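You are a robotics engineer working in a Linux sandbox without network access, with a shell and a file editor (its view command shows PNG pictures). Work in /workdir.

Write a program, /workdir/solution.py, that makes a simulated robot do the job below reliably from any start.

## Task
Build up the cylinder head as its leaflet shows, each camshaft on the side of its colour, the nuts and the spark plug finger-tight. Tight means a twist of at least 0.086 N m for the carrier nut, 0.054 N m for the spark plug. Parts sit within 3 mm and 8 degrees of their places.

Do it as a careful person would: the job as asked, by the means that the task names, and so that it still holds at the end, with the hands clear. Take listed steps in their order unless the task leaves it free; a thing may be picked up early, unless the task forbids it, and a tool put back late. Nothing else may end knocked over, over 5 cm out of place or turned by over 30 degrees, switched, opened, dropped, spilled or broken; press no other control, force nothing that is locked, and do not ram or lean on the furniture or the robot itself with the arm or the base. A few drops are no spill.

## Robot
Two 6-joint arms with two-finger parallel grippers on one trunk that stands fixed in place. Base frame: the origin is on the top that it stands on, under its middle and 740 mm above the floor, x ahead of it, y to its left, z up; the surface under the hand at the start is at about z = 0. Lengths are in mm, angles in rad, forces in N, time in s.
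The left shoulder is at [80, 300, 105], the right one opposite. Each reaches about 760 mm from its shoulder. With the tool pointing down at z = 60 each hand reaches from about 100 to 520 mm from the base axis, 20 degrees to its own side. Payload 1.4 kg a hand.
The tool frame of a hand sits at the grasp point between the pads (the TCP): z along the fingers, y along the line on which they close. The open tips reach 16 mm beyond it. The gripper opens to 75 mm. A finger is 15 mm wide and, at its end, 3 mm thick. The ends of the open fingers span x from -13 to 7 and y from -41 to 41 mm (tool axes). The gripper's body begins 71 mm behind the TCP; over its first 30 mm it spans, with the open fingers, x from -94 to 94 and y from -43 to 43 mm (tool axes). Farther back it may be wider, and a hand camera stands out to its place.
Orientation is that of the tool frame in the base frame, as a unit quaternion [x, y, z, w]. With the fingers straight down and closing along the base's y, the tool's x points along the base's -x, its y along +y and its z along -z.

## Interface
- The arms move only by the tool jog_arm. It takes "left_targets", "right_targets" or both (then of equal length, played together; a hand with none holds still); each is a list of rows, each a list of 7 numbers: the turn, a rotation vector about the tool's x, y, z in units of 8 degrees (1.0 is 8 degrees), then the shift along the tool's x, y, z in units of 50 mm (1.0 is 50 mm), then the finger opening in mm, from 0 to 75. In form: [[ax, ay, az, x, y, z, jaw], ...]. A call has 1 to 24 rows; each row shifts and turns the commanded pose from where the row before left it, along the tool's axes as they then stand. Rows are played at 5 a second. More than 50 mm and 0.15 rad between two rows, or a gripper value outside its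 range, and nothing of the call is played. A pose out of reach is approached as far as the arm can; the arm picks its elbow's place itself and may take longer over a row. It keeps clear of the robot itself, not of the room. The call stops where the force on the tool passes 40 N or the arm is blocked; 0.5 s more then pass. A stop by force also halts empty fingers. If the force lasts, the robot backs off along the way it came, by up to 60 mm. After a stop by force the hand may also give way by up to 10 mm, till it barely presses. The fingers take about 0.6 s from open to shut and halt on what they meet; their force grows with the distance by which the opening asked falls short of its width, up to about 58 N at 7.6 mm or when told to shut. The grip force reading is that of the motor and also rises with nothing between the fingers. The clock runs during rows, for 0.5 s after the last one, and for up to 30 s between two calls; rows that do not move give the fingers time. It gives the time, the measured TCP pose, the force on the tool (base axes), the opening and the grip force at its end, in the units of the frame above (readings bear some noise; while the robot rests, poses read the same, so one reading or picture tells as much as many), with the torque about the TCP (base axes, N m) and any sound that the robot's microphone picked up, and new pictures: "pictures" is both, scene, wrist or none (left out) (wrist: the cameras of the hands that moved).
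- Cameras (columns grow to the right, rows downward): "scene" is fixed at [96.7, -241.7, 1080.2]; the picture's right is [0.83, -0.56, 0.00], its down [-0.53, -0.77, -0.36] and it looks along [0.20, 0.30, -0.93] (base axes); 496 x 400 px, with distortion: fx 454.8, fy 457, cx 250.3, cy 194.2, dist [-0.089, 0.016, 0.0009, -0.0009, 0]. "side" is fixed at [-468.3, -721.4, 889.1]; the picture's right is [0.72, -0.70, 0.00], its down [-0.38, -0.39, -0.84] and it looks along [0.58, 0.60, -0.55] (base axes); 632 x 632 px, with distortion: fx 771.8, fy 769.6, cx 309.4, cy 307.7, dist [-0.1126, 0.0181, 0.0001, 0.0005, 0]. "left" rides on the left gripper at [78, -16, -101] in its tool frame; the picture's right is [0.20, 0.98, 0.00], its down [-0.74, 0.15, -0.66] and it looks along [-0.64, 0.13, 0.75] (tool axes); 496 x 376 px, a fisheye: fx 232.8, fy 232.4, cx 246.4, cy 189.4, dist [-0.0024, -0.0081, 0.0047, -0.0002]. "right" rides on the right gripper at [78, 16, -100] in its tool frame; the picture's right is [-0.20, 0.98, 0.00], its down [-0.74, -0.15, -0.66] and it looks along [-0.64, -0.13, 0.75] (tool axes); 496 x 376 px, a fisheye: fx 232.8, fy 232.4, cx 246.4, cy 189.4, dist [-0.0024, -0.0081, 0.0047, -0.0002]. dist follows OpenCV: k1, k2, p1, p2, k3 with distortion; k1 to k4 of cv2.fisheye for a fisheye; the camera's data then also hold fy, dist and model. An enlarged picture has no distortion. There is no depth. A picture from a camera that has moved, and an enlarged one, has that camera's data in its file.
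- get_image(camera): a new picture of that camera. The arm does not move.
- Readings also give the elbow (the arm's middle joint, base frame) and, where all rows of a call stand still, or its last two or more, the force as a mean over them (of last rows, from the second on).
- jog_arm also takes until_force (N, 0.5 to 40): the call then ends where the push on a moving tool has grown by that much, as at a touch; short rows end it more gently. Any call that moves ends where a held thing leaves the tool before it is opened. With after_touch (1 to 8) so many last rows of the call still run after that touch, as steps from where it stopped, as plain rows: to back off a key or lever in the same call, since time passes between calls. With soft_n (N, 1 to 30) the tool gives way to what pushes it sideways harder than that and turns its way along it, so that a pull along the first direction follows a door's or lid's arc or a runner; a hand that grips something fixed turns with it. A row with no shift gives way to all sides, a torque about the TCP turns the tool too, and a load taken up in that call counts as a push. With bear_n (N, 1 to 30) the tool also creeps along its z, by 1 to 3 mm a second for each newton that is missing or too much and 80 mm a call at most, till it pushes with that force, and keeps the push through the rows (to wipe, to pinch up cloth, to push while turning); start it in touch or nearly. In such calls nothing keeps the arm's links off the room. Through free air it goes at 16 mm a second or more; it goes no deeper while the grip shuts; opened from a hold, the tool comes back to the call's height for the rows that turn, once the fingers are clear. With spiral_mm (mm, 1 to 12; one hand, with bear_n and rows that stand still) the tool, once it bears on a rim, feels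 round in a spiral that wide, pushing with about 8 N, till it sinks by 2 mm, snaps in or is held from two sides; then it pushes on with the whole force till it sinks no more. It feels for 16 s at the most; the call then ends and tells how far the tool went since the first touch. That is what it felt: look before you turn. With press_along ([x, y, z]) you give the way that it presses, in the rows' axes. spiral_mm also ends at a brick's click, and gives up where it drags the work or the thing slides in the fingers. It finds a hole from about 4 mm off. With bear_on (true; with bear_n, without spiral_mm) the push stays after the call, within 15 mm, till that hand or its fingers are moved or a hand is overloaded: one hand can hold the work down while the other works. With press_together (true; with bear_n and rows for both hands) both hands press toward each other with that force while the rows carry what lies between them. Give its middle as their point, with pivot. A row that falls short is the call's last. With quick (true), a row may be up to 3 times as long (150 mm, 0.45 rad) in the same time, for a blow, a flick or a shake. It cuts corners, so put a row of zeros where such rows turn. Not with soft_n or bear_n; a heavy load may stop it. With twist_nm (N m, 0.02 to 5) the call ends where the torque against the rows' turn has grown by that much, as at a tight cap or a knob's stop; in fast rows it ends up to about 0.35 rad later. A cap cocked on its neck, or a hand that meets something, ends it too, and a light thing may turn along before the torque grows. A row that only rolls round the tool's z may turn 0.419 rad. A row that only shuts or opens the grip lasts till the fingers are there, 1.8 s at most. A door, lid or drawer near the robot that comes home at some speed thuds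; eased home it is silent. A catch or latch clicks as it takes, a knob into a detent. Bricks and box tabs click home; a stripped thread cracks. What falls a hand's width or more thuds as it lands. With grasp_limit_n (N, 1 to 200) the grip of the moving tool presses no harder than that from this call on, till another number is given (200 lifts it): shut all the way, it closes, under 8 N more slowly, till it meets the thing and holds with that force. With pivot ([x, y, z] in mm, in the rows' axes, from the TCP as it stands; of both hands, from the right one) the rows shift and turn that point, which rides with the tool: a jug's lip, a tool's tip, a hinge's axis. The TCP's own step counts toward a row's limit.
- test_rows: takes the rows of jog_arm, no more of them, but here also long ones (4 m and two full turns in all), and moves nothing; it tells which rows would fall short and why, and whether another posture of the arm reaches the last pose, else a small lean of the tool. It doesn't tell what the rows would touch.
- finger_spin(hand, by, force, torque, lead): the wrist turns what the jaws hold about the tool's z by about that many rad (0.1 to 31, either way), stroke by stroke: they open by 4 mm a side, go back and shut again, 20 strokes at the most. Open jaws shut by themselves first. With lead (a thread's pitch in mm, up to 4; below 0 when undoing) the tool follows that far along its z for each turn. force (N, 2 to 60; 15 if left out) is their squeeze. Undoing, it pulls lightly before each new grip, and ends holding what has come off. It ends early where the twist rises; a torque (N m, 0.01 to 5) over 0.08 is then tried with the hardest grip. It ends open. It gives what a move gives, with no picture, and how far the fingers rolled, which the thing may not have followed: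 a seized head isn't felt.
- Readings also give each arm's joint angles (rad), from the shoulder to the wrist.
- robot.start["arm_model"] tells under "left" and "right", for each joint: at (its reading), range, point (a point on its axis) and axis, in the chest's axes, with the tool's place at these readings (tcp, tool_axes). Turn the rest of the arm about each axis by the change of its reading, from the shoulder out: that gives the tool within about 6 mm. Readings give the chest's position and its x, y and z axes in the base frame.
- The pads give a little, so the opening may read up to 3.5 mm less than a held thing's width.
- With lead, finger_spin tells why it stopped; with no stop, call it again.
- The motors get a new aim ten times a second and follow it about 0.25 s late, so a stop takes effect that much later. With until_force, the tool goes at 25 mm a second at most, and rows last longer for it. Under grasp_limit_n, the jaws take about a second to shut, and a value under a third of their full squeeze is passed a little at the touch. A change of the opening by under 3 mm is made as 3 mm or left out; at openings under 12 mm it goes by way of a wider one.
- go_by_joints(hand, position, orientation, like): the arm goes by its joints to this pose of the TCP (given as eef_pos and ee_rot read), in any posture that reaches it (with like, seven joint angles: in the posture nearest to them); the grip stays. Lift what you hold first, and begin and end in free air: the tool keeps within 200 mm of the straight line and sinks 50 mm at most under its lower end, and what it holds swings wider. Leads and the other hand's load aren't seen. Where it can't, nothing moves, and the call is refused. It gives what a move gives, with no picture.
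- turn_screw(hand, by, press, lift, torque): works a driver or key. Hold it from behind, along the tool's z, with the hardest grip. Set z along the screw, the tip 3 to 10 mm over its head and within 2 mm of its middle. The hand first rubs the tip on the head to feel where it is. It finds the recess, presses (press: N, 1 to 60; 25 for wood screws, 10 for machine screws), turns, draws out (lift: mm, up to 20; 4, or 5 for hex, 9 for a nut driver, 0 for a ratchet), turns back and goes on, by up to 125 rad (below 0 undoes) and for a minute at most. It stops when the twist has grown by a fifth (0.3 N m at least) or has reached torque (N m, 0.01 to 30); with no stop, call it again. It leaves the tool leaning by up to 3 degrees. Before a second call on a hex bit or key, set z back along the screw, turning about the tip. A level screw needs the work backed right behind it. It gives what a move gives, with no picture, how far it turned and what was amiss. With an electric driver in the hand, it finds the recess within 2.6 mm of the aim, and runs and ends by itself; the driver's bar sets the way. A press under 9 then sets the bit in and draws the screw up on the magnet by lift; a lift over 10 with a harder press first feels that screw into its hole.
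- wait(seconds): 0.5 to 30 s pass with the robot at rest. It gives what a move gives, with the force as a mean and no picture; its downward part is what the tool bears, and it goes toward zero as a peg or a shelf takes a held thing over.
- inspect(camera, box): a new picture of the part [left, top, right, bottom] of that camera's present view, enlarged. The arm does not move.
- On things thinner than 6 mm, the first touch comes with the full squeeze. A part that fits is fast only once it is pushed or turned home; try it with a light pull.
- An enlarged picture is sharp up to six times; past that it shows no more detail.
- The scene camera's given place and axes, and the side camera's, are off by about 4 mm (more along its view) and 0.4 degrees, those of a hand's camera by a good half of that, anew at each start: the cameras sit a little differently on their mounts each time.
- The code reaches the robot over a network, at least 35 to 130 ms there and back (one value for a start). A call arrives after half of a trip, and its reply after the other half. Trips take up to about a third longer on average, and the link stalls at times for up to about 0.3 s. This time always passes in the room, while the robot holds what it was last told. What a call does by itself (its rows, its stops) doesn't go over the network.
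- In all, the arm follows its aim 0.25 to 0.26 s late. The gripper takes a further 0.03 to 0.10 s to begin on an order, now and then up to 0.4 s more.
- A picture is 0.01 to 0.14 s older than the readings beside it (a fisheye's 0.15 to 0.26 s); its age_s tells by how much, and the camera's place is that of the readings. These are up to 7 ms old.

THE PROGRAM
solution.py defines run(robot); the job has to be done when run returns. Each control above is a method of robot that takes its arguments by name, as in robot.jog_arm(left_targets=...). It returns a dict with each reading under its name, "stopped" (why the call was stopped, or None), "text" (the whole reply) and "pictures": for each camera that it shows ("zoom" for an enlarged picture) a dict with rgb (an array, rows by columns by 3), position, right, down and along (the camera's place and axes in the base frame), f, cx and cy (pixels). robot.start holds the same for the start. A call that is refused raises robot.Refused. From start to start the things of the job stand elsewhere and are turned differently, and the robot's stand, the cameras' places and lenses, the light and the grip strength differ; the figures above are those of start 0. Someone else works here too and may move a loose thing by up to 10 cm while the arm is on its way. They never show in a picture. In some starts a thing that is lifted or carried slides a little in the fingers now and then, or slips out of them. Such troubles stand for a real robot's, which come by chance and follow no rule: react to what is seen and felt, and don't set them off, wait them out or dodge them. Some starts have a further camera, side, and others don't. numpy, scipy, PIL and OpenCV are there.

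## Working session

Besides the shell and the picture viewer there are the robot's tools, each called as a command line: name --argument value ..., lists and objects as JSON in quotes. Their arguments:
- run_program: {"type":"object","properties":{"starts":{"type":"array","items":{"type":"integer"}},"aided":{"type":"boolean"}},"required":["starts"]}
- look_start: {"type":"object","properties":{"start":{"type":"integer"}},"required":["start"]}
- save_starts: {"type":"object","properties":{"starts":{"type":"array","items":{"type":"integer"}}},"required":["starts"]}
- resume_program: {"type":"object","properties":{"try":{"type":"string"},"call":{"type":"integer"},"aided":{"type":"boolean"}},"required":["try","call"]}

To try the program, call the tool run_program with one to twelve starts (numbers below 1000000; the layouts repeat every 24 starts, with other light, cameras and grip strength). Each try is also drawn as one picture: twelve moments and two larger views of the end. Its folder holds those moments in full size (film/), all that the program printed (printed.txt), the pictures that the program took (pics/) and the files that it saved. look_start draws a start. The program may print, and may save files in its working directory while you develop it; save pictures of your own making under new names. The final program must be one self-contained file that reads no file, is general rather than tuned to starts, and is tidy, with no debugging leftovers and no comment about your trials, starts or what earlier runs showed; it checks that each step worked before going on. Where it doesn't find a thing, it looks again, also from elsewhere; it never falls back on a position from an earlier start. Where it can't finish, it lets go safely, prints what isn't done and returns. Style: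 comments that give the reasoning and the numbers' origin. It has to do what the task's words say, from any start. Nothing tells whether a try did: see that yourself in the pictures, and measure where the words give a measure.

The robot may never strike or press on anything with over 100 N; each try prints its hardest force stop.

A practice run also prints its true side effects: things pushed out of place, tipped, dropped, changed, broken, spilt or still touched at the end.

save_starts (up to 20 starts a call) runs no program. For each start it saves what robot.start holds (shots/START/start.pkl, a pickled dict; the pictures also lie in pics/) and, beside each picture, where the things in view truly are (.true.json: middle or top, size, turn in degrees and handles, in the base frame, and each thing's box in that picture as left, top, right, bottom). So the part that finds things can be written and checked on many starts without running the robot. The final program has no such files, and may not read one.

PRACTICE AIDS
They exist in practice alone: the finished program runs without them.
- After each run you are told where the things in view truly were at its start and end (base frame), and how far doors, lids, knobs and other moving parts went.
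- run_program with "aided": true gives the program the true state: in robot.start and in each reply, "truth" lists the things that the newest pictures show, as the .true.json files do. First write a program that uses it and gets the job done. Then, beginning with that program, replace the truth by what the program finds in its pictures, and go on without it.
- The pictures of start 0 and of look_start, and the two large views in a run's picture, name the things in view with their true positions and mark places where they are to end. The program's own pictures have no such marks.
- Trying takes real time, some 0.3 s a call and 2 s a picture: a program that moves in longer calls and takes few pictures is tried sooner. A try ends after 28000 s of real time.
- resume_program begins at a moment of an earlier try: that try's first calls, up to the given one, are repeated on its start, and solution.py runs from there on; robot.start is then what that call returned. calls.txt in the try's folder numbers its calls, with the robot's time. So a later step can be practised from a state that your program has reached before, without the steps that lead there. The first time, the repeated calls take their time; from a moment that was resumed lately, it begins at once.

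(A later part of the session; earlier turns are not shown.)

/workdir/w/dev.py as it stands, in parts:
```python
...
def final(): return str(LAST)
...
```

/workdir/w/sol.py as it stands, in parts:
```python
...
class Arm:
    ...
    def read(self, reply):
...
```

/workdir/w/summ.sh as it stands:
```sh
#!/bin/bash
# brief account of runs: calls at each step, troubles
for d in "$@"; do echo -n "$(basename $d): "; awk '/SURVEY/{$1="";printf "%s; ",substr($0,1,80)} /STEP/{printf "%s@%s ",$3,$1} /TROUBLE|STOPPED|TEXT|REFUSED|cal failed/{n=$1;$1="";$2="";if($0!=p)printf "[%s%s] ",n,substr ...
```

run_program --starts '[140,141,142,143,144,146,148,152,156,162]' --aided true

```text
start 140: the program ran to its end; ended at 2130 s after 1059 calls; force stops 0; side effects: none; picture: runs/056_start140/film.png
truly, at the start (base frame, mm): blue inlet camshaft middle [408.0, 588.0, 34.0], turned -93.0 degrees; red exhaust camshaft middle [324.0, 591.0, 34.0], turned -93.0 degrees; bucket tappet middle [149.0, 650.0, 11.0], turned -118.0 degrees; bucket tappet middle [166.0, 573.0, 11.0], turned 164.0 degrees; bucket tappet middle [262.0, 511.0, 11.0], turned 74.0 degrees; bucket tappet middle [231.0, 404.0, 11.0], turned 39.0 degrees; dowel pin middle [474.0, 118.0, 12.0], turned -26.0 degrees; cam carrier middle [524.0, 415.0, 9.0], turned -10.0 degrees; dowel pin middle [435.0, 166.0, 12.0], turned 126.0 degrees; cam carrier middle [204.0, 222.0, 9.0], turned 37.0 degrees; carrier nut middle [326.0, 86.0, 6.0], turned 93.0 degrees; carrier nut middle [327.0, 203.0, 6.0], turned 101.0 degrees; carrier nut middle [438.0, 222.0, 6.0], turned -146.0 degrees; carrier nut middle [296.0, 131.0, 6.0], turned -21.0 degrees; spark plug middle [498.0, 178.0, 48.0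], turned -90.0 degrees; gearbox mainshaft middle [365.0, -200.0, 104.0], turned -90.0 degrees
truly, at the end (base frame, mm): blue inlet camshaft middle [402.0, 388.0, 98.0], turned -90.0 degrees; red exhaust camshaft middle [327.0, 389.0, 98.0], turned -90.0 degrees; bucket tappet middle [327.0, 399.0, 73.0], turned -164.0 degrees; bucket tappet middle [327.0, 361.0, 73.0], turned 119.0 degrees; bucket tappet middle [403.0, 399.0, 73.0], turned -30.0 degrees; bucket tappet middle [403.0, 361.0, 73.0], turned 39.0 degrees; dowel pin middle [365.0, 432.0, 99.0], turned 5.0 degrees; cam carrier middle [365.0, 329.0, 107.0], turned -90.0 degrees; dowel pin middle [365.0, 328.0, 99.0], turned 157.0 degrees; cam carrier middle [365.0, 432.0, 107.0], turned 90.0 degrees; carrier nut middle [304.0, 328.0, 122.0], turned -130.0 degrees; carrier nut middle [304.0, 432.0, 122.0], turned 154.0 degrees; carrier nut middle [426.0, 328.0, 122.0], turned -81.0 degrees; carrier nut middle [426.0, 432.0, 122.0], turned 49.0 degrees; spark plug middle [365.0, 380.0, 99.0], turned -3.0 degrees
END ok 15 calls 1059 real 1471 cpu 125

start 141: the program ran to its end; ended at 2424 s after 1212 calls; force stops 0; side effects: none; picture: runs/056_start141/film.png
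truly, at the start (base frame, mm): blue inlet camshaft middle [442.0, 257.0, 34.0], turned -91.0 degrees; red exhaust camshaft middle [358.0, 259.0, 34.0], turned -91.0 degrees; bucket tappet middle [275.0, 210.0, 11.0], turned -5.0 degrees; bucket tappet middle [298.0, 269.0, 11.0], turned -54.0 degrees; bucket tappet middle [193.0, 77.0, 11.0], turned -95.0 degrees; bucket tappet middle [528.0, 92.0, 11.0], turned 93.0 degrees; dowel pin middle [602.0, -164.0, 12.0], turned 31.0 degrees; cam carrier middle [473.0, -8.0, 9.0], turned -25.0 degrees; dowel pin middle [130.0, -20.0, 12.0], turned -30.0 degrees; cam carrier middle [335.0, -112.0, 9.0], turned 60.0 degrees; carrier nut middle [536.0, -243.0, 6.0], turned -76.0 degrees; carrier nut middle [538.0, 36.0, 6.0], turned -79.0 degrees; carrier nut middle [79.0, -99.0, 6.0], turned 159.0 degrees; carrier nut middle [299.0, -181.0, 6.0], turned 15.0 degrees; spark plug middle [502.0, -192.0, 48.0], turned -93.0 degrees; large golden gear middle [377.0, -285.0, 19.0], turned -90.0 degrees
truly, at the end (base frame, mm): blue inlet camshaft middle [403.0, 89.0, 98.0], turned -90.0 degrees; red exhaust camshaft middle [326.0, 88.0, 98.0], turned -90.0 degrees; bucket tappet middle [403.0, 99.0, 73.0], turned -95.0 degrees; bucket tappet middle [327.0, 99.0, 73.0], turned -143.0 degrees; bucket tappet middle [327.0, 61.0, 73.0], turned -94.0 degrees; bucket tappet middle [403.0, 61.0, 73.0], turned 78.0 degrees; dowel pin middle [365.0, 132.0, 99.0], turned 31.0 degrees; cam carrier middle [365.0, 28.0, 107.0], turned -90.0 degrees; dowel pin middle [365.0, 28.0, 99.0], turned 60.0 degrees; cam carrier middle [365.0, 132.0, 107.0], turned 90.0 degrees; carrier nut middle [426.0, 132.0, 122.0], turned 64.0 degrees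; carrier nut middle [426.0, 28.0, 122.0], turned 4.0 degrees; carrier nut middle [304.0, 28.0, 122.0], turned -81.0 degrees; carrier nut middle [304.0, 132.0, 122.0], turned 65.0 degrees; spark plug middle [365.0, 80.0, 99.0], turned 1.0 degrees
END ok 15 calls 1212 real 1779 cpu 161

start 142: the program ran to its end; ended at 2558 s after 1298 calls; force stops 0; side effects: none; picture: runs/056_start142/film.png
truly, at the start (base frame, mm): blue inlet camshaft middle [222.0, 107.0, 23.0], turned 2.0 degrees; red exhaust camshaft middle [428.0, 309.0, 34.0], turned -86.0 degrees; bucket tappet middle [503.0, 94.0, 11.0], turned 148.0 degrees; bucket tappet middle [246.0, 201.0, 11.0], turned 28.0 degrees; bucket tappet middle [197.0, 317.0, 11.0], turned -35.0 degrees; bucket tappet middle [139.0, 7.0, 11.0], turned 49.0 degrees; dowel pin middle [417.0, -140.0, 12.0], turned -156.0 degrees; cam carrier middle [354.0, -56.0, 9.0], turned -99.0 degrees; dowel pin middle [515.0, 15.0, 12.0], turned -34.0 degrees; cam carrier middle [279.0, -129.0, 9.0], turned 75.0 degrees; carrier nut middle [243.0, -25.0, 6.0], turned -154.0 degrees; carrier nut middle [168.0, -99.0, 6.0], turned 97.0 degrees; carrier nut middle [256.0, -187.0, 6.0], turned -99.0 degrees; carrier nut middle [130.0, 194.0, 6.0], turned 24.0 degrees; spark plug middle [483.0, -118.0, 48.0], turned -107.0 degrees; large golden gear middle [377.0, -285.0, 19.0], turned -90.0 degrees
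truly, at the end (base frame, mm): blue inlet camshaft middle [403.0, 88.0, 98.0], turned -90.0 degrees; red exhaust camshaft middle [328.0, 87.0, 98.0], turned -90.0 degrees; bucket tappet middle [403.0, 61.0, 73.0], turned 178.0 degrees; bucket tappet middle [403.0, 99.0, 73.0], turned -63.0 degrees; bucket tappet middle [327.0, 99.0, 73.0], turned -141.0 degrees; bucket tappet middle [327.0, 61.0, 73.0], turned 65.0 degrees; dowel pin middle [365.0, 132.0, 99.0], turned -171.0 degrees; cam carrier middle [366.0, 28.0, 107.0], turned -90.0 degrees; dowel pin middle [365.0, 28.0, 99.0], turned 55.0 degrees; cam carrier middle [365.0, 132.0, 107.0], turned 90.0 degrees; carrier nut middle [426.0, 28.0, 122.0], turned -123.0 degrees; carrier nut middle [426.0, 132.0, 122.0], turned 80.0 degrees; carrier nut middle [304.0, 28.0, 122.0], turned -25.0 degrees; carrier nut middle [304.0, 132.0, 122.0], turned 4.0 degrees; spark plug middle [365.0, 80.0, 99.0], turned -31.0 degrees
END ok 15 calls 1298 real 1805 cpu 157

start 143: the program ran to its end; ended at 2615 s after 1425 calls; force stops 0; side effects: none; picture: runs/056_start143/film.png
truly, at the start (base frame, mm): blue inlet camshaft middle [462.0, 292.0, 34.0], turned -92.0 degrees; red exhaust camshaft middle [221.0, 126.0, 23.0], turned 10.0 degrees; bucket tappet middle [178.0, 46.0, 11.0], turned 0.0 degrees; bucket tappet middle [394.0, -32.0, 11.0], turned 103.0 degrees; bucket tappet middle [289.0, 192.0, 11.0], turned 3.0 degrees; bucket tappet middle [201.0, 237.0, 11.0], turned -75.0 degrees; dowel pin middle [402.0, -189.0, 12.0], turned 160.0 degrees; cam carrier middle [140.0, -29.0, 9.0], turned 112.0 degrees; dowel pin middle [210.0, -133.0, 12.0], turned -146.0 degrees; cam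 carrier middle [381.0, -103.0, 9.0], turned 63.0 degrees; carrier nut middle [219.0, 34.0, 6.0], turned 45.0 degrees; carrier nut middle [274.0, -136.0, 6.0], turned 2.0 degrees; carrier nut middle [102.0, -105.0, 6.0], turned -45.0 degrees; carrier nut middle [203.0, 191.0, 6.0], turned 85.0 degrees; spark plug middle [490.0, -161.0, 48.0], turned -94.0 degrees; large golden gear middle [377.0, -285.0, 19.0], turned -90.0 degrees
truly, at the end (base frame, mm): blue inlet camshaft middle [402.0, 88.0, 98.0], turned -90.0 degrees; red exhaust camshaft middle [327.0, 89.0, 98.0], turned -90.0 degrees; bucket tappet middle [327.0, 61.0, 73.0], turned 21.0 degrees; bucket tappet middle [403.0, 61.0, 73.0], turned -63.0 degrees; bucket tappet middle [403.0, 99.0, 73.0], turned -133.0 degrees; bucket tappet middle [327.0, 99.0, 73.0], turned -15.0 degrees; cam carrier middle [365.0, 132.0, 107.0], turned -90.0 degrees; dowel pin middle [365.0, 132.0, 99.0], turned -115.0 degrees; cam carrier middle [365.0, 29.0, 107.0], turned 90.0 degrees; carrier nut middle [426.0, 28.0, 122.0], turned 109.0 degrees; carrier nut middle [426.0, 132.0, 122.0], turned 20.0 degrees; carrier nut middle [304.0, 28.0, 122.0], turned 64.0 degrees; carrier nut middle [304.0, 132.0, 122.0], turned 64.0 degrees; spark plug middle [365.0, 80.0, 99.0], turned 0.0 degrees
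END ok 15 calls 1425 real 1861 cpu 176

start 144: the program ran to its end; ended at 2373 s after 1138 calls; force stops 0; side effects: none; picture: runs/056_start144/film.png
truly, at the start (base frame, mm): blue inlet camshaft middle [490.0, 107.0, 18.0], turned -109.0 degrees; red exhaust camshaft middle [371.0, 313.0, 34.0], turned -95.0 degrees; bucket tappet middle [577.0, 384.0, 11.0], turned 123.0 degrees; bucket tappet middle [173.0, 110.0, 11.0], turned 6.0 degrees; bucket tappet middle [214.0, 401.0, 11.0], turned 178.0 degrees; bucket tappet middle [278.0, 384.0, 11.0], turned -106.0 degrees; dowel pin middle [321.0, -3.0, 12.0], turned -107.0 degrees; cam carrier middle [637.0, -156.0, 9.0], turned -88.0 degrees; dowel pin middle [255.0, -98.0, 12.0], turned -17.0 degrees; cam carrier middle [162.0, -38.0, 9.0], turned -27.0 degrees; carrier nut middle [162.0, -196.0, 6.0], turned -83.0 degrees; carrier nut middle [248.0, 128.0, 6.0], turned -142.0 degrees; carrier nut middle [407.0, -32.0, 6.0], turned -116.0 degrees; carrier nut middle [202.0, 233.0, 6.0], turned 136.0 degrees; spark plug middle [498.0, -82.0, 48.0], turned -101.0 degrees; double sliding gear middle [370.0, -330.0, 29.0], turned -90.0 degrees
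truly, at the end (base frame, mm): blue inlet camshaft middle [402.0, 138.0, 98.0], turned -90.0 degrees; red exhaust camshaft middle [326.0, 139.0, 98.0], turned -90.0 degrees; bucket tappet middle [327.0, 149.0, 73.0], turned 33.0 degrees; bucket tappet middle [403.0, 111.0, 73.0], turned 159.0 degrees; bucket tappet middle [327.0, 111.0, 73.0], turned -152.0 degrees; bucket tappet middle [403.0, 149.0, 73.0], turned 163.0 degrees; dowel pin middle [365.0, 78.0, 99.0], turned -46.0 degrees; cam carrier middle [365.0, 183.0, 107.0], turned 90.0 degrees; dowel pin middle [365.0, 182.0, 99.0], turned -2.0 degrees; cam carrier middle [365.0, 79.0, 107.0], turned 90.0 degrees; carrier nut middle [304.0, 78.0, 122.0], turned -6.0 degrees; carrier nut middle [304.0, 182.0, 122.0], turned -116.0 degrees; carrier nut middle [426.0, 78.0, 122.0], turned -126.0 degrees; carrier nut middle [426.0, 182.0, 122.0], turned 125.0 degrees; spark plug middle [365.0, 130.0, 99.0], turned -31.0 degrees
END ok 15 calls 1138 real 1737 cpu 172

start 146: the program ran to its end; ended at 2217 s after 1122 calls; force stops 0; side effects: none; picture: runs/056_start146/film.png
truly, at the start (base frame, mm): blue inlet camshaft middle [353.0, 529.0, 34.0], turned -92.0 degrees; red exhaust camshaft middle [269.0, 532.0, 34.0], turned -92.0 degrees; bucket tappet middle [446.0, 319.0, 11.0], turned 4.0 degrees; bucket tappet middle [199.0, 478.0, 11.0], turned -165.0 degrees; bucket tappet middle [158.0, 535.0, 11.0], turned -59.0 degrees; bucket tappet middle [435.0, 543.0, 11.0], turned -24.0 degrees; dowel pin middle [333.0, 407.0, 22.0], turned -141.0 degrees; cam carrier middle [161.0, 372.0, 9.0], turned 173.0 degrees; dowel pin middle [442.0, 205.0, 12.0], turned -92.0 degrees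; cam carrier middle [328.0, 233.0, 9.0], turned -90.0 degrees; carrier nut middle [311.0, 95.0, 6.0], turned 51.0 degrees; carrier nut middle [269.0, 156.0, 6.0], turned -64.0 degrees; carrier nut middle [184.0, 95.0, 6.0], turned -34.0 degrees; spark plug middle [402.0, 88.0, 48.0], turned -111.0 degrees; gearbox mainshaft middle [315.0, -250.0, 104.0], turned -90.0 degrees; bronze bush middle [405.0, -138.0, 20.0], turned -90.0 degrees
truly, at the end (base frame, mm): blue inlet camshaft middle [352.0, 338.0, 98.0], turned -90.0 degrees; red exhaust camshaft middle [276.0, 337.0, 98.0], turned -90.0 degrees; bucket tappet middle [353.0, 311.0, 73.0], turned 109.0 degrees; bucket tappet middle [352.0, 349.0, 73.0], turned 44.0 degrees; bucket tappet middle [277.0, 311.0, 73.0], turned -165.0 degrees; bucket tappet middle [277.0, 349.0, 73.0], turned -9.0 degrees; dowel pin middle [315.0, 278.0, 99.0], turned -157.0 degrees; cam carrier middle [315.0, 382.0, 107.0], turned 90.0 degrees; dowel pin middle [315.0, 382.0, 99.0], turned -77.0 degrees; cam carrier middle [315.0, 279.0, 107.0], turned -90.0 degrees; carrier nut middle [254.0, 382.0, 122.0], turned -26.0 degrees; carrier nut middle [376.0, 382.0, 122.0], turned 124.0 degrees; carrier nut middle [376.0, 278.0, 122.0], turned 79.0 degrees; carrier nut middle [254.0, 278.0, 122.0], turned 34.0 degrees; spark plug middle [315.0, 330.0, 99.0], turned 0.0 degrees; end cover middle [245.0, -610.0, 14.0], turned -90.0 degrees
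END ok 15 calls 1122 real 1667 cpu 160

start 148: the program ran to its end; ended at 2516 s after 1286 calls; force stops 0; side effects: none; picture: runs/056_start148/film.png
truly, at the start (base frame, mm): blue inlet camshaft middle [510.0, 280.0, 34.0], turned -90.0 degrees; red exhaust camshaft middle [189.0, 2.0, 18.0], turned -176.0 degrees; bucket tappet middle [239.0, 286.0, 11.0], turned -106.0 degrees; bucket tappet middle [122.0, 140.0, 11.0], turned -95.0 degrees; bucket tappet middle [241.0, 195.0, 11.0], turned 108.0 degrees; bucket tappet middle [162.0, 277.0, 11.0], turned -129.0 degrees; dowel pin middle [372.0, -184.0, 12.0], turned 7.0 degrees; cam carrier middle [291.0, -101.0, 9.0], turned -125.0 degrees; dowel pin middle [520.0, 157.0, 12.0], turned -54.0 degrees; cam carrier middle [500.0, 18.0, 9.0], turned -18.0 degrees; carrier nut middle [537.0, -213.0, 6.0], turned 51.0 degrees; carrier nut middle [532.0, -126.0, 6.0], turned 19.0 degrees; carrier nut middle [345.0, 194.0, 6.0], turned -3.0 degrees; carrier nut middle [188.0, -115.0, 6.0], turned 138.0 degrees; spark plug middle [459.0, -168.0, 48.0], turned -94.0 degrees; large golden gear middle [377.0, -285.0, 19.0], turned -90.0 degrees
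truly, at the end (base frame, mm): blue inlet camshaft middle [402.0, 88.0, 98.0], turned -90.0 degrees; red exhaust camshaft middle [326.0, 88.0, 98.0], turned -90.0 degrees; bucket tappet middle [403.0, 99.0, 73.0], turned 164.0 degrees; bucket tappet middle [327.0, 61.0, 73.0], turned -34.0 degrees; bucket tappet middle [403.0, 61.0, 73.0], turned 169.0 degrees; bucket tappet middle [327.0, 99.0, 73.0], turned 96.0 degrees; dowel pin middle [365.0, 132.0, 99.0], turned 23.0 degrees; cam carrier middle [365.0, 132.0, 107.0], turned -90.0 degrees; dowel pin middle [365.0, 28.0, 99.0], turned -9.0 degrees; cam carrier middle [365.0, 27.0, 107.0], turned -90.0 degrees; carrier nut middle [304.0, 28.0, 122.0], turned 140.0 degrees; carrier nut middle [426.0, 132.0, 122.0], turned 65.0 degrees; carrier nut middle [426.0, 28.0, 122.0], turned 124.0 degrees; carrier nut middle [304.0, 132.0, 122.0], turned -115.0 degrees; spark plug middle [365.0, 80.0, 99.0], turned -2.0 degrees
END ok 15 calls 1286 real 1864 cpu 221

start 152: the program ran to its end; ended at 2274 s after 1134 calls; force stops 0; side effects: none; picture: runs/056_start152/film.png
truly, at the start (base frame, mm): blue inlet camshaft middle [408.0, 583.0, 34.0], turned -91.0 degrees; red exhaust camshaft middle [142.0, 580.0, 18.0], turned -123.0 degrees; bucket tappet middle [129.0, 415.0, 11.0], turned -154.0 degrees; bucket tappet middle [532.0, 572.0, 11.0], turned 158.0 degrees; bucket tappet middle [486.0, 642.0, 11.0], turned 162.0 degrees; bucket tappet middle [248.0, 385.0, 11.0], turned 170.0 degrees; dowel pin middle [267.0, 134.0, 12.0], turned 27.0 degrees; cam carrier middle [384.0, 229.0, 9.0], turned 112.0 degrees; dowel pin middle [414.0, 477.0, 12.0], turned 97.0 degrees; cam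 carrier middle [161.0, 182.0, 9.0], turned 156.0 degrees; carrier nut middle [568.0, 97.0, 6.0], turned 92.0 degrees; carrier nut middle [536.0, 148.0, 6.0], turned -67.0 degrees; carrier nut middle [423.0, 139.0, 6.0], turned 51.0 degrees; carrier nut middle [243.0, 283.0, 6.0], turned -54.0 degrees; spark plug middle [487.0, 142.0, 48.0], turned -90.0 degrees; gearbox mainshaft middle [365.0, -200.0, 104.0], turned -90.0 degrees
truly, at the end (base frame, mm): blue inlet camshaft middle [402.0, 389.0, 98.0], turned -90.0 degrees; red exhaust camshaft middle [327.0, 389.0, 98.0], turned -90.0 degrees; bucket tappet middle [327.0, 360.0, 73.0], turned -155.0 degrees; bucket tappet middle [403.0, 399.0, 73.0], turned 83.0 degrees; bucket tappet middle [327.0, 399.0, 73.0], turned -153.0 degrees; bucket tappet middle [403.0, 360.0, 73.0], turned -115.0 degrees; dowel pin middle [365.0, 432.0, 99.0], turned 72.0 degrees; cam carrier middle [365.0, 328.0, 107.0], turned 90.0 degrees; cam carrier middle [365.0, 432.0, 107.0], turned -90.0 degrees; carrier nut middle [304.0, 328.0, 122.0], turned 171.0 degrees; carrier nut middle [426.0, 432.0, 122.0], turned -10.0 degrees; carrier nut middle [304.0, 432.0, 122.0], turned 79.0 degrees; carrier nut middle [426.0, 328.0, 122.0], turned 69.0 degrees; spark plug middle [365.0, 380.0, 99.0], turned 15.0 degrees
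END ok 15 calls 1134 real 1674 cpu 142

start 156: the program ran to its end; ended at 2588 s after 1320 calls; force stops 0; side effects: none; picture: runs/056_start156/film.png
truly, at the start (base frame, mm): blue inlet camshaft middle [483.0, 610.0, 34.0], turned -91.0 degrees; red exhaust camshaft middle [399.0, 611.0, 34.0], turned -91.0 degrees; bucket tappet middle [125.0, 532.0, 11.0], turned 146.0 degrees; bucket tappet middle [502.0, 411.0, 11.0], turned 85.0 degrees; bucket tappet middle [83.0, 592.0, 11.0], turned -175.0 degrees; bucket tappet middle [132.0, 329.0, 11.0], turned -2.0 degrees; dowel pin middle [270.0, 177.0, 12.0], turned 102.0 degrees; cam carrier middle [345.0, 244.0, 9.0], turned -80.0 degrees; dowel pin middle [486.0, 308.0, 12.0], turned -15.0 degrees; cam carrier middle [211.0, 435.0, 9.0], turned -178.0 degrees; carrier nut middle [230.0, 295.0, 6.0], turned 154.0 degrees; carrier nut middle [453.0, 229.0, 6.0], turned 103.0 degrees; carrier nut middle [206.0, 245.0, 6.0], turned 41.0 degrees; carrier nut middle [521.0, 306.0, 6.0], turned -176.0 degrees; spark plug middle [429.0, 108.0, 48.0], turned -95.0 degrees; gearbox mainshaft middle [365.0, -200.0, 104.0], turned -90.0 degrees
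truly, at the end (base frame, mm): blue inlet camshaft middle [404.0, 389.0, 98.0], turned -90.0 degrees; red exhaust camshaft middle [327.0, 388.0, 98.0], turned -90.0 degrees; bucket tappet middle [327.0, 361.0, 73.0], turned 85.0 degrees; bucket tappet middle [403.0, 361.0, 73.0], turned 159.0 degrees; bucket tappet middle [327.0, 399.0, 73.0], turned 35.0 degrees; bucket tappet middle [403.0, 399.0, 73.0], turned -137.0 degrees; dowel pin middle [365.0, 432.0, 99.0], turned 117.0 degrees; cam carrier middle [365.0, 329.0, 107.0], turned -90.0 degrees; dowel pin middle [365.0, 328.0, 99.0], turned -16.0 degrees; cam carrier middle [365.0, 432.0, 107.0], turned 90.0 degrees; carrier nut middle [304.0, 432.0, 122.0], turned -85.0 degrees; carrier nut middle [426.0, 432.0, 122.0], turned 169.0 degrees; carrier nut middle [304.0, 328.0, 122.0], turned 169.0 degrees; carrier nut middle [426.0, 328.0, 122.0], turned -138.0 degrees; spark plug middle [365.0, 380.0, 99.0], turned 16.0 degrees
END ok 15 calls 1320 real 1884 cpu 224

start 162: the program ran to its end; ended at 2454 s after 1288 calls; force stops 0; side effects: none; picture: runs/056_start162/film.png
truly, at the start (base frame, mm): blue inlet camshaft middle [482.0, 602.0, 34.0], turned -102.0 degrees; red exhaust camshaft middle [163.0, 531.0, 18.0], turned 144.0 degrees; bucket tappet middle [502.0, 453.0, 11.0], turned -160.0 degrees; bucket tappet middle [228.0, 287.0, 11.0], turned 170.0 degrees; bucket tappet middle [95.0, 626.0, 11.0], turned 138.0 degrees; bucket tappet middle [261.0, 576.0, 11.0], turned 112.0 degrees; dowel pin middle [476.0, 335.0, 12.0], turned 96.0 degrees; cam carrier middle [150.0, 291.0, 9.0], turned -169.0 degrees; dowel pin middle [235.0, 358.0, 12.0], turned -42.0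 degrees; cam carrier middle [361.0, 169.0, 9.0], turned 75.0 degrees; carrier nut middle [339.0, 225.0, 6.0], turned -27.0 degrees; carrier nut middle [543.0, 86.0, 6.0], turned 119.0 degrees; carrier nut middle [275.0, 238.0, 6.0], turned -129.0 degrees; carrier nut middle [196.0, 130.0, 6.0], turned -102.0 degrees; spark plug middle [487.0, 206.0, 48.0], turned -103.0 degrees; pin stand middle [496.0, 243.0, 12.0], turned -103.0 degrees
truly, at the end (base frame, mm): blue inlet camshaft middle [403.0, 389.0, 98.0], turned -90.0 degrees; red exhaust camshaft middle [327.0, 387.0, 98.0], turned -90.0 degrees; bucket tappet middle [403.0, 360.0, 73.0], turned -114.0 degrees; bucket tappet middle [403.0, 399.0, 73.0], turned 141.0 degrees; bucket tappet middle [327.0, 398.0, 73.0], turned 32.0 degrees; bucket tappet middle [327.0, 360.0, 73.0], turned 96.0 degrees; dowel pin middle [365.0, 328.0, 99.0], turned 80.0 degrees; cam carrier middle [366.0, 432.0, 107.0], turned -90.0 degrees; dowel pin middle [365.0, 432.0, 99.0], turned -132.0 degrees; cam carrier middle [364.0, 328.0, 107.0], turned 90.0 degrees; carrier nut middle [426.0, 328.0, 122.0], turned 94.0 degrees; carrier nut middle [426.0, 432.0, 122.0], turned -145.0 degrees; carrier nut middle [304.0, 432.0, 122.0], turned -101.0 degrees; carrier nut middle [304.0, 328.0, 122.0], turned -10.0 degrees; spark plug middle [365.0, 380.0, 99.0], turned -15.0 degrees
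END ok 15 calls 1288 real 1852 cpu 201
```

```bash
cd /workdir; w/summ.sh runs/056*; for r in runs/056*; do echo "$r: $(grep -E 'confirm cam|TRUE |STEP (9|10|11|12|13|14)' $r/log.txt | awk '/STEP/{printf "|"} /confirm/{printf "(%s) ",$NF} /TRUE/{printf "%s:%s ",$3,$NF}')"; done
```

```text
056_start140:  SURVEY 140 err [-3. -5.] max 3 [' rest 0.48', 'stand 0.71'] missed []; 0@37 1@87 2@124 3@162 4@200 5@344 6@378 7@416 8@449 9@481 10@520 11@559 12@674 13@793 14@931  FINAL {'blue inlet camshaft': (3,), 'red exhaust camshaft': (4,)} END ok
056_start141:  SURVEY 141 err [-7. 9.] max 3 [' rest 0.52', 'stand 0.70'] missed []; 0@61 1@91 2@127 3@171 4@209 5@381 6@417 7@454 8@518 9@546 10@600 11@647 12@808 13@921 (relay) 14@1090  FINAL {'blue inlet camshaft': (3,), 'red exhaust camshaft': (4,)} END ok
056_start142:  SURVEY 142 err [4. 4.] max 2 [' rest 0.61', 'stand 0.72'] missed []; 0@62 1@95 2@148 3@196 4@228 5@404 6@437 7@474 8@516 9@560 10@622 11@697 12@854 13@984 [989  the nut is not where it was] 14@1146  FINAL {'blue inlet camshaft': (3,), 'red exhaust camshaft': (5,)} END ok
056_start143:  SURVEY 143 err [-1. 4.] max 8 [' rest 0.67', 'stand 0.71'] missed []; 0@58 1@142 2@172 [176  the tappet is not where it was] 3@224 4@255 5@453 6@487 7@625 8@737 9@795 10@841 11@890 12@1038 13@1163 14@1291  FINAL {'blue inlet camshaft': (2,), 'red exhaust camshaft': (3,)} END ok
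056_start144:  SURVEY 144 err [-1. -2.] max 3 [' rest 0.68', 'stand 0.71'] missed []; 0@61 [65  the tappet is not where it was] 1@98 2@134 3@164 4@209 5@364 6@393 7@424 8@459 9@499 10@545 (relay) 11@629 12@764 13@882 14@991 [1120  the nut did not screw home]  FINAL {'blue inlet camshaft': (4,), 'red exhaust camshaft': (5,)} END ok
056_start146:  SURVEY 146 err [3. 6.] max 3 [' rest 0.52', 'stand 0.61'] missed []; 0@68 1@98 2@134 3@170 4@208 5@352 6@386 7@420 8@467 9@531 10@568 11@602 12@731 13@841 14@970  FINAL {'blue inlet camshaft': (3,), 'red exhaust camshaft': (3,)} END ok
056_start148:  SURVEY 148 err [3. 4.] max 4 [' rest 0.60', 'stand 0.74'] missed []; 0@61 1@100 2@147 3@179 4@237 5@407 6@434 7@467 [477  stopped in row 6 (left hand): the held thi] [477  the left arm was stopped: stopped in row 6] 8@523 (relay) 9@674 10@723 11@781 12@916 13@1035 14@1155  FINAL {'blue inlet camshaft': (3,), 'red exhaust camshaft': (4,)} END ok
056_start152:  SURVEY 152 err [ 2. -10.] max 4 [' rest 0.62', 'stand 0.74'] missed []; 0@40 1@83 2@135 3@177 4@206 5@347 6@380 7@416 8@450 9@494 10@527 11@574 12@721 13@859 14@998  FINAL {'blue inlet camshaft': (3,), 'red exhaust camshaft': (4,)} END ok
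056_start156:  SURVEY 156 err [ 5. -2.] max 3 ['stand 0.71'] missed []; 0@88 1@129 2@187 3@240 4@281 5@435 6@462 7@507 [545  the camshaft did not go in] (relay) 8@607 9@676 10@735 11@784 12@922 13@1053 14@1169  FINAL {'blue inlet camshaft': (5,), 'red exhaust camshaft': (5,)} END ok
056_start162:  SURVEY 162 err [-12. 1.] max 5 [' rest 0.72', 'stand 0.92'] missed []; 0@40 1@73 2@112 3@149 4@187 5@337 6@371 7@399 (relay) 8@473 (relay) (relay) 9@590 10@626 [710  the carrier did not go in] +11@792 12@922 13@1029 14@1147  FINAL {'blue inlet camshaft': (4,), 'red exhaust camshaft': (3,)} END ok
runs/056_start140: blue:3 (2.69) red:2 (2.65) ||red:4 ||||
runs/056_start141: blue:3 (2.47) red:4 (3.50) |red:2 ||red:3 red:4 |||
runs/056_start142: blue:3 (3.18) red:5 (4.68) ||||||
runs/056_start143: blue:6 (6.12) blue:2 (2.27) red:3 (2.53) |red:2 red:3 |||||
runs/056_start144: blue:4 (3.38) red:5 (5.04) ||||||
runs/056_start146: blue:3 (3.63) red:3 (2.70) ||||||
runs/056_start148: blue:3 (2.86) red:6 (5.61) red:3 (3.32) ||red:4 ||||
runs/056_start152: blue:3 (4.06) red:4 (2.95) ||||||
runs/056_start156: blue:3 (3.27) red:5 (4.70) ||blue:4 blue:5 ||||
runs/056_start162: blue:3 (3.85) red:3 (2.76) ||blue:4 blue:3 blue:4 ||||
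```

```bash
cd /workdir; cat build.sh; ls src; wc -l w/final.py; cat solution.py | head -30
```

```text
#!/bin/bash
cd /workdir; cat src/*.py > w/sol.py; grep -v '# DEV$' w/sol.py > w/final.py
00_head.py
10_geometry.py
20_shape.py
25_models.py
30_view.py
40_arm.py
45_space.py
50_calibrate.py
55_kinds.py
60_survey.py
65_world.py
70_plan.py
75_closeup.py
80_job.py
2722 w/final.py
import sys; sys.path.insert(0,'/workdir/w')
import dev
def run(robot): dev.main(robot,)
```

```bash
cd /workdir; cat > build.sh <<'EOF'
#!/bin/bash
cd /workdir; cat src/*.py > w/sol.py; grep -v '# DEV$' w/sol.py > w/final.py
python3 - <<'PY'
import re
s=open('/workdir/w/final.py').read()
s=re.sub(r'\n{4,}','\n\n\n',s)
s=re.sub(r'([^\n])\n\n(# [-=]{10,})',r'\1\n\n\n\2',s)
open('/workdir/w/final.py','w').write(s.rstrip('\n')+'\n')
PY
EOF
./build.sh; grep -n '^# [-=]' w/final.py | head -40; sed -n 1,110p w/final.py
```

```text
26:# ---------------------------------------------------------------------------
28:# ---------------------------------------------------------------------------
99:# ---------------------------------------------------------------------------
102:# ---------------------------------------------------------------------------
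257:# ---------------------------------------------------------------------------
260:# ---------------------------------------------------------------------------
462:# ---------------------------------------------------------------------------
464:# ---------------------------------------------------------------------------
703:# ---------------------------------------------------------------------------
706:# ---------------------------------------------------------------------------
1037:# ---------------------------------------------------------------------------
1039:# ---------------------------------------------------------------------------
1172:# ---------------------------------------------------------------------------
1175:# ---------------------------------------------------------------------------
1226:# ---------------------------------------------------------------------------
1228:# ---------------------------------------------------------------------------
1374:# ---------------------------------------------------------------------------
1376:# ---------------------------------------------------------------------------
1735:# ---------------------------------------------------------------------------
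1738:# ---------------------------------------------------------------------------
2000:# ---------------------------------------------------------------------------
2002:# ---------------------------------------------------------------------------
2123:# ---------------------------------------------------------------------------
2125:# ---------------------------------------------------------------------------
"""Build up the cylinder head: tappets, spark plug, dowels, camshafts, carriers and nuts, in that order.

Everything is found by fitting models of the things to the edges in enlarged pictures. The fixed
camera finds the head and most parts; the hands' cameras find the rest, and measure each part
before it is taken, in the fingers, and in its seat. The arms read several millimetres and degrees
wrong, so each is first calibrated on the head, and every aim is corrected by a fresh look at it.

The job is a loop: from what is known to lie where, make the next move toward filling the next
seat. So a part that was moved, dropped or badly seated is simply sought and taken again.

Lengths are in mm and angles in rad, unless a name or comment says degrees. Poses are 4 x 4 matrices.
"""
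import itertools
import math
from collections import Counter
from contextlib import suppress
from functools import cached_property, lru_cache

import cv2
import numpy as np
from scipy.optimize import least_squares
from scipy.spatial import ConvexHull
from scipy.spatial.transform import Rotation


# ---------------------------------------------------------------------------
# Geometry. Poses are 4 x 4 matrices, lengths mm, angles rad.
# ---------------------------------------------------------------------------
DEG = np.pi / 180
EZ = np.array([0, 0, 1.0])


def pose(rot=None, pos=(0, 0, 0)):
    T = np.eye(4)
    if rot is not None:
        T[:3, :3] = rot
    T[:3, 3] = pos
    return T


def shift(x=0.0, y=0.0, z=0.0):
    return pose(None, (x, y, z))


def rot_x(a):
    c, s = np.cos(a), np.sin(a)
    return np.array([[1, 0, 0, 0], [0, c, -s, 0], [0, s, c, 0], [0, 0, 0, 1.0]])


def rot_y(a):
    c, s = np.cos(a), np.sin(a)
    return np.array([[c, 0, s, 0], [0, 1, 0, 0], [-s, 0, c, 0], [0, 0, 0, 1.0]])


def rot_z(a):
    c, s = np.cos(a), np.sin(a)
    return np.array([[c, -s, 0, 0], [s, c, 0, 0], [0, 0, 1, 0], [0, 0, 0, 1.0]])


def inv(T):
    return pose(T[:3, :3].T, -T[:3, :3].T @ T[:3, 3])


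def apply(T, points):
    return np.asarray(points, float) @ T[:3, :3].T + T[:3, 3]


def from_step(step):
    """Pose of a step given as (shift, rotation vector)."""
    return pose(cv2.Rodrigues(np.array(step[3:], float))[0], step[:3])


def to_step(T):
    return np.r_[T[:3, 3], Rotation.from_matrix(T[:3, :3]).as_rotvec()]


def norm(v):
    return np.linalg.norm(v, axis=-1)


def unit(v):
    v = np.asarray(v, float)
    return v / (norm(v)[..., None] + 1e-12)


def wrap(a, period=2 * np.pi):
    return (a + period / 2) % period - period / 2


def angle_between(a, b):
    return np.arctan2(norm(np.cross(a, b)), np.dot(a, b))


def turn_onto(a, b):
    """The least turn that takes direction a to direction b."""
    return from_step(np.r_[0, 0, 0, unit(np.cross(a, b)) * angle_between(a, b)])


# ---------------------------------------------------------------------------
# Shapes: the edges that a camera sees of a thing, and convex solids that
# serve both to hide edges and to keep the hand clear of it.
# ---------------------------------------------------------------------------
def polygon(radius, sides, turn=0.0):
    a = turn + np.arange(sides) * 2 * np.pi / sides
    return radius * np.c_[np.cos(a), np.sin(a)]


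class Solid:
    """The convex hull of some corners."""
```

```bash
cd /workdir; cp w/final.py solution.py; python3 -c "
import solution; print('ok', solution.run)"; awk 'length>120' solution.py | wc -l; grep -n -i -E 'DEV|open\(|import (os|sys|dev|pickle)|start [0-9]|trial|run [0-9]' solution.py | head; python3 -m pyflakes solution.py 2>/dev/null | head; python3 - <<'EOF'
import re
s=open('/workdir/solution.py').read()
print(len(re.findall(r'\n{4,}',s)), len(re.findall(r'[^\n]\n\n# ---',s)))
EOF
free -g | head -2
```

```text
ok <function run at 0x7f967beabba0>
0
0 0
               total        used        free      shared  buff/cache   available
Mem:               3           0           3           0           0           3
```

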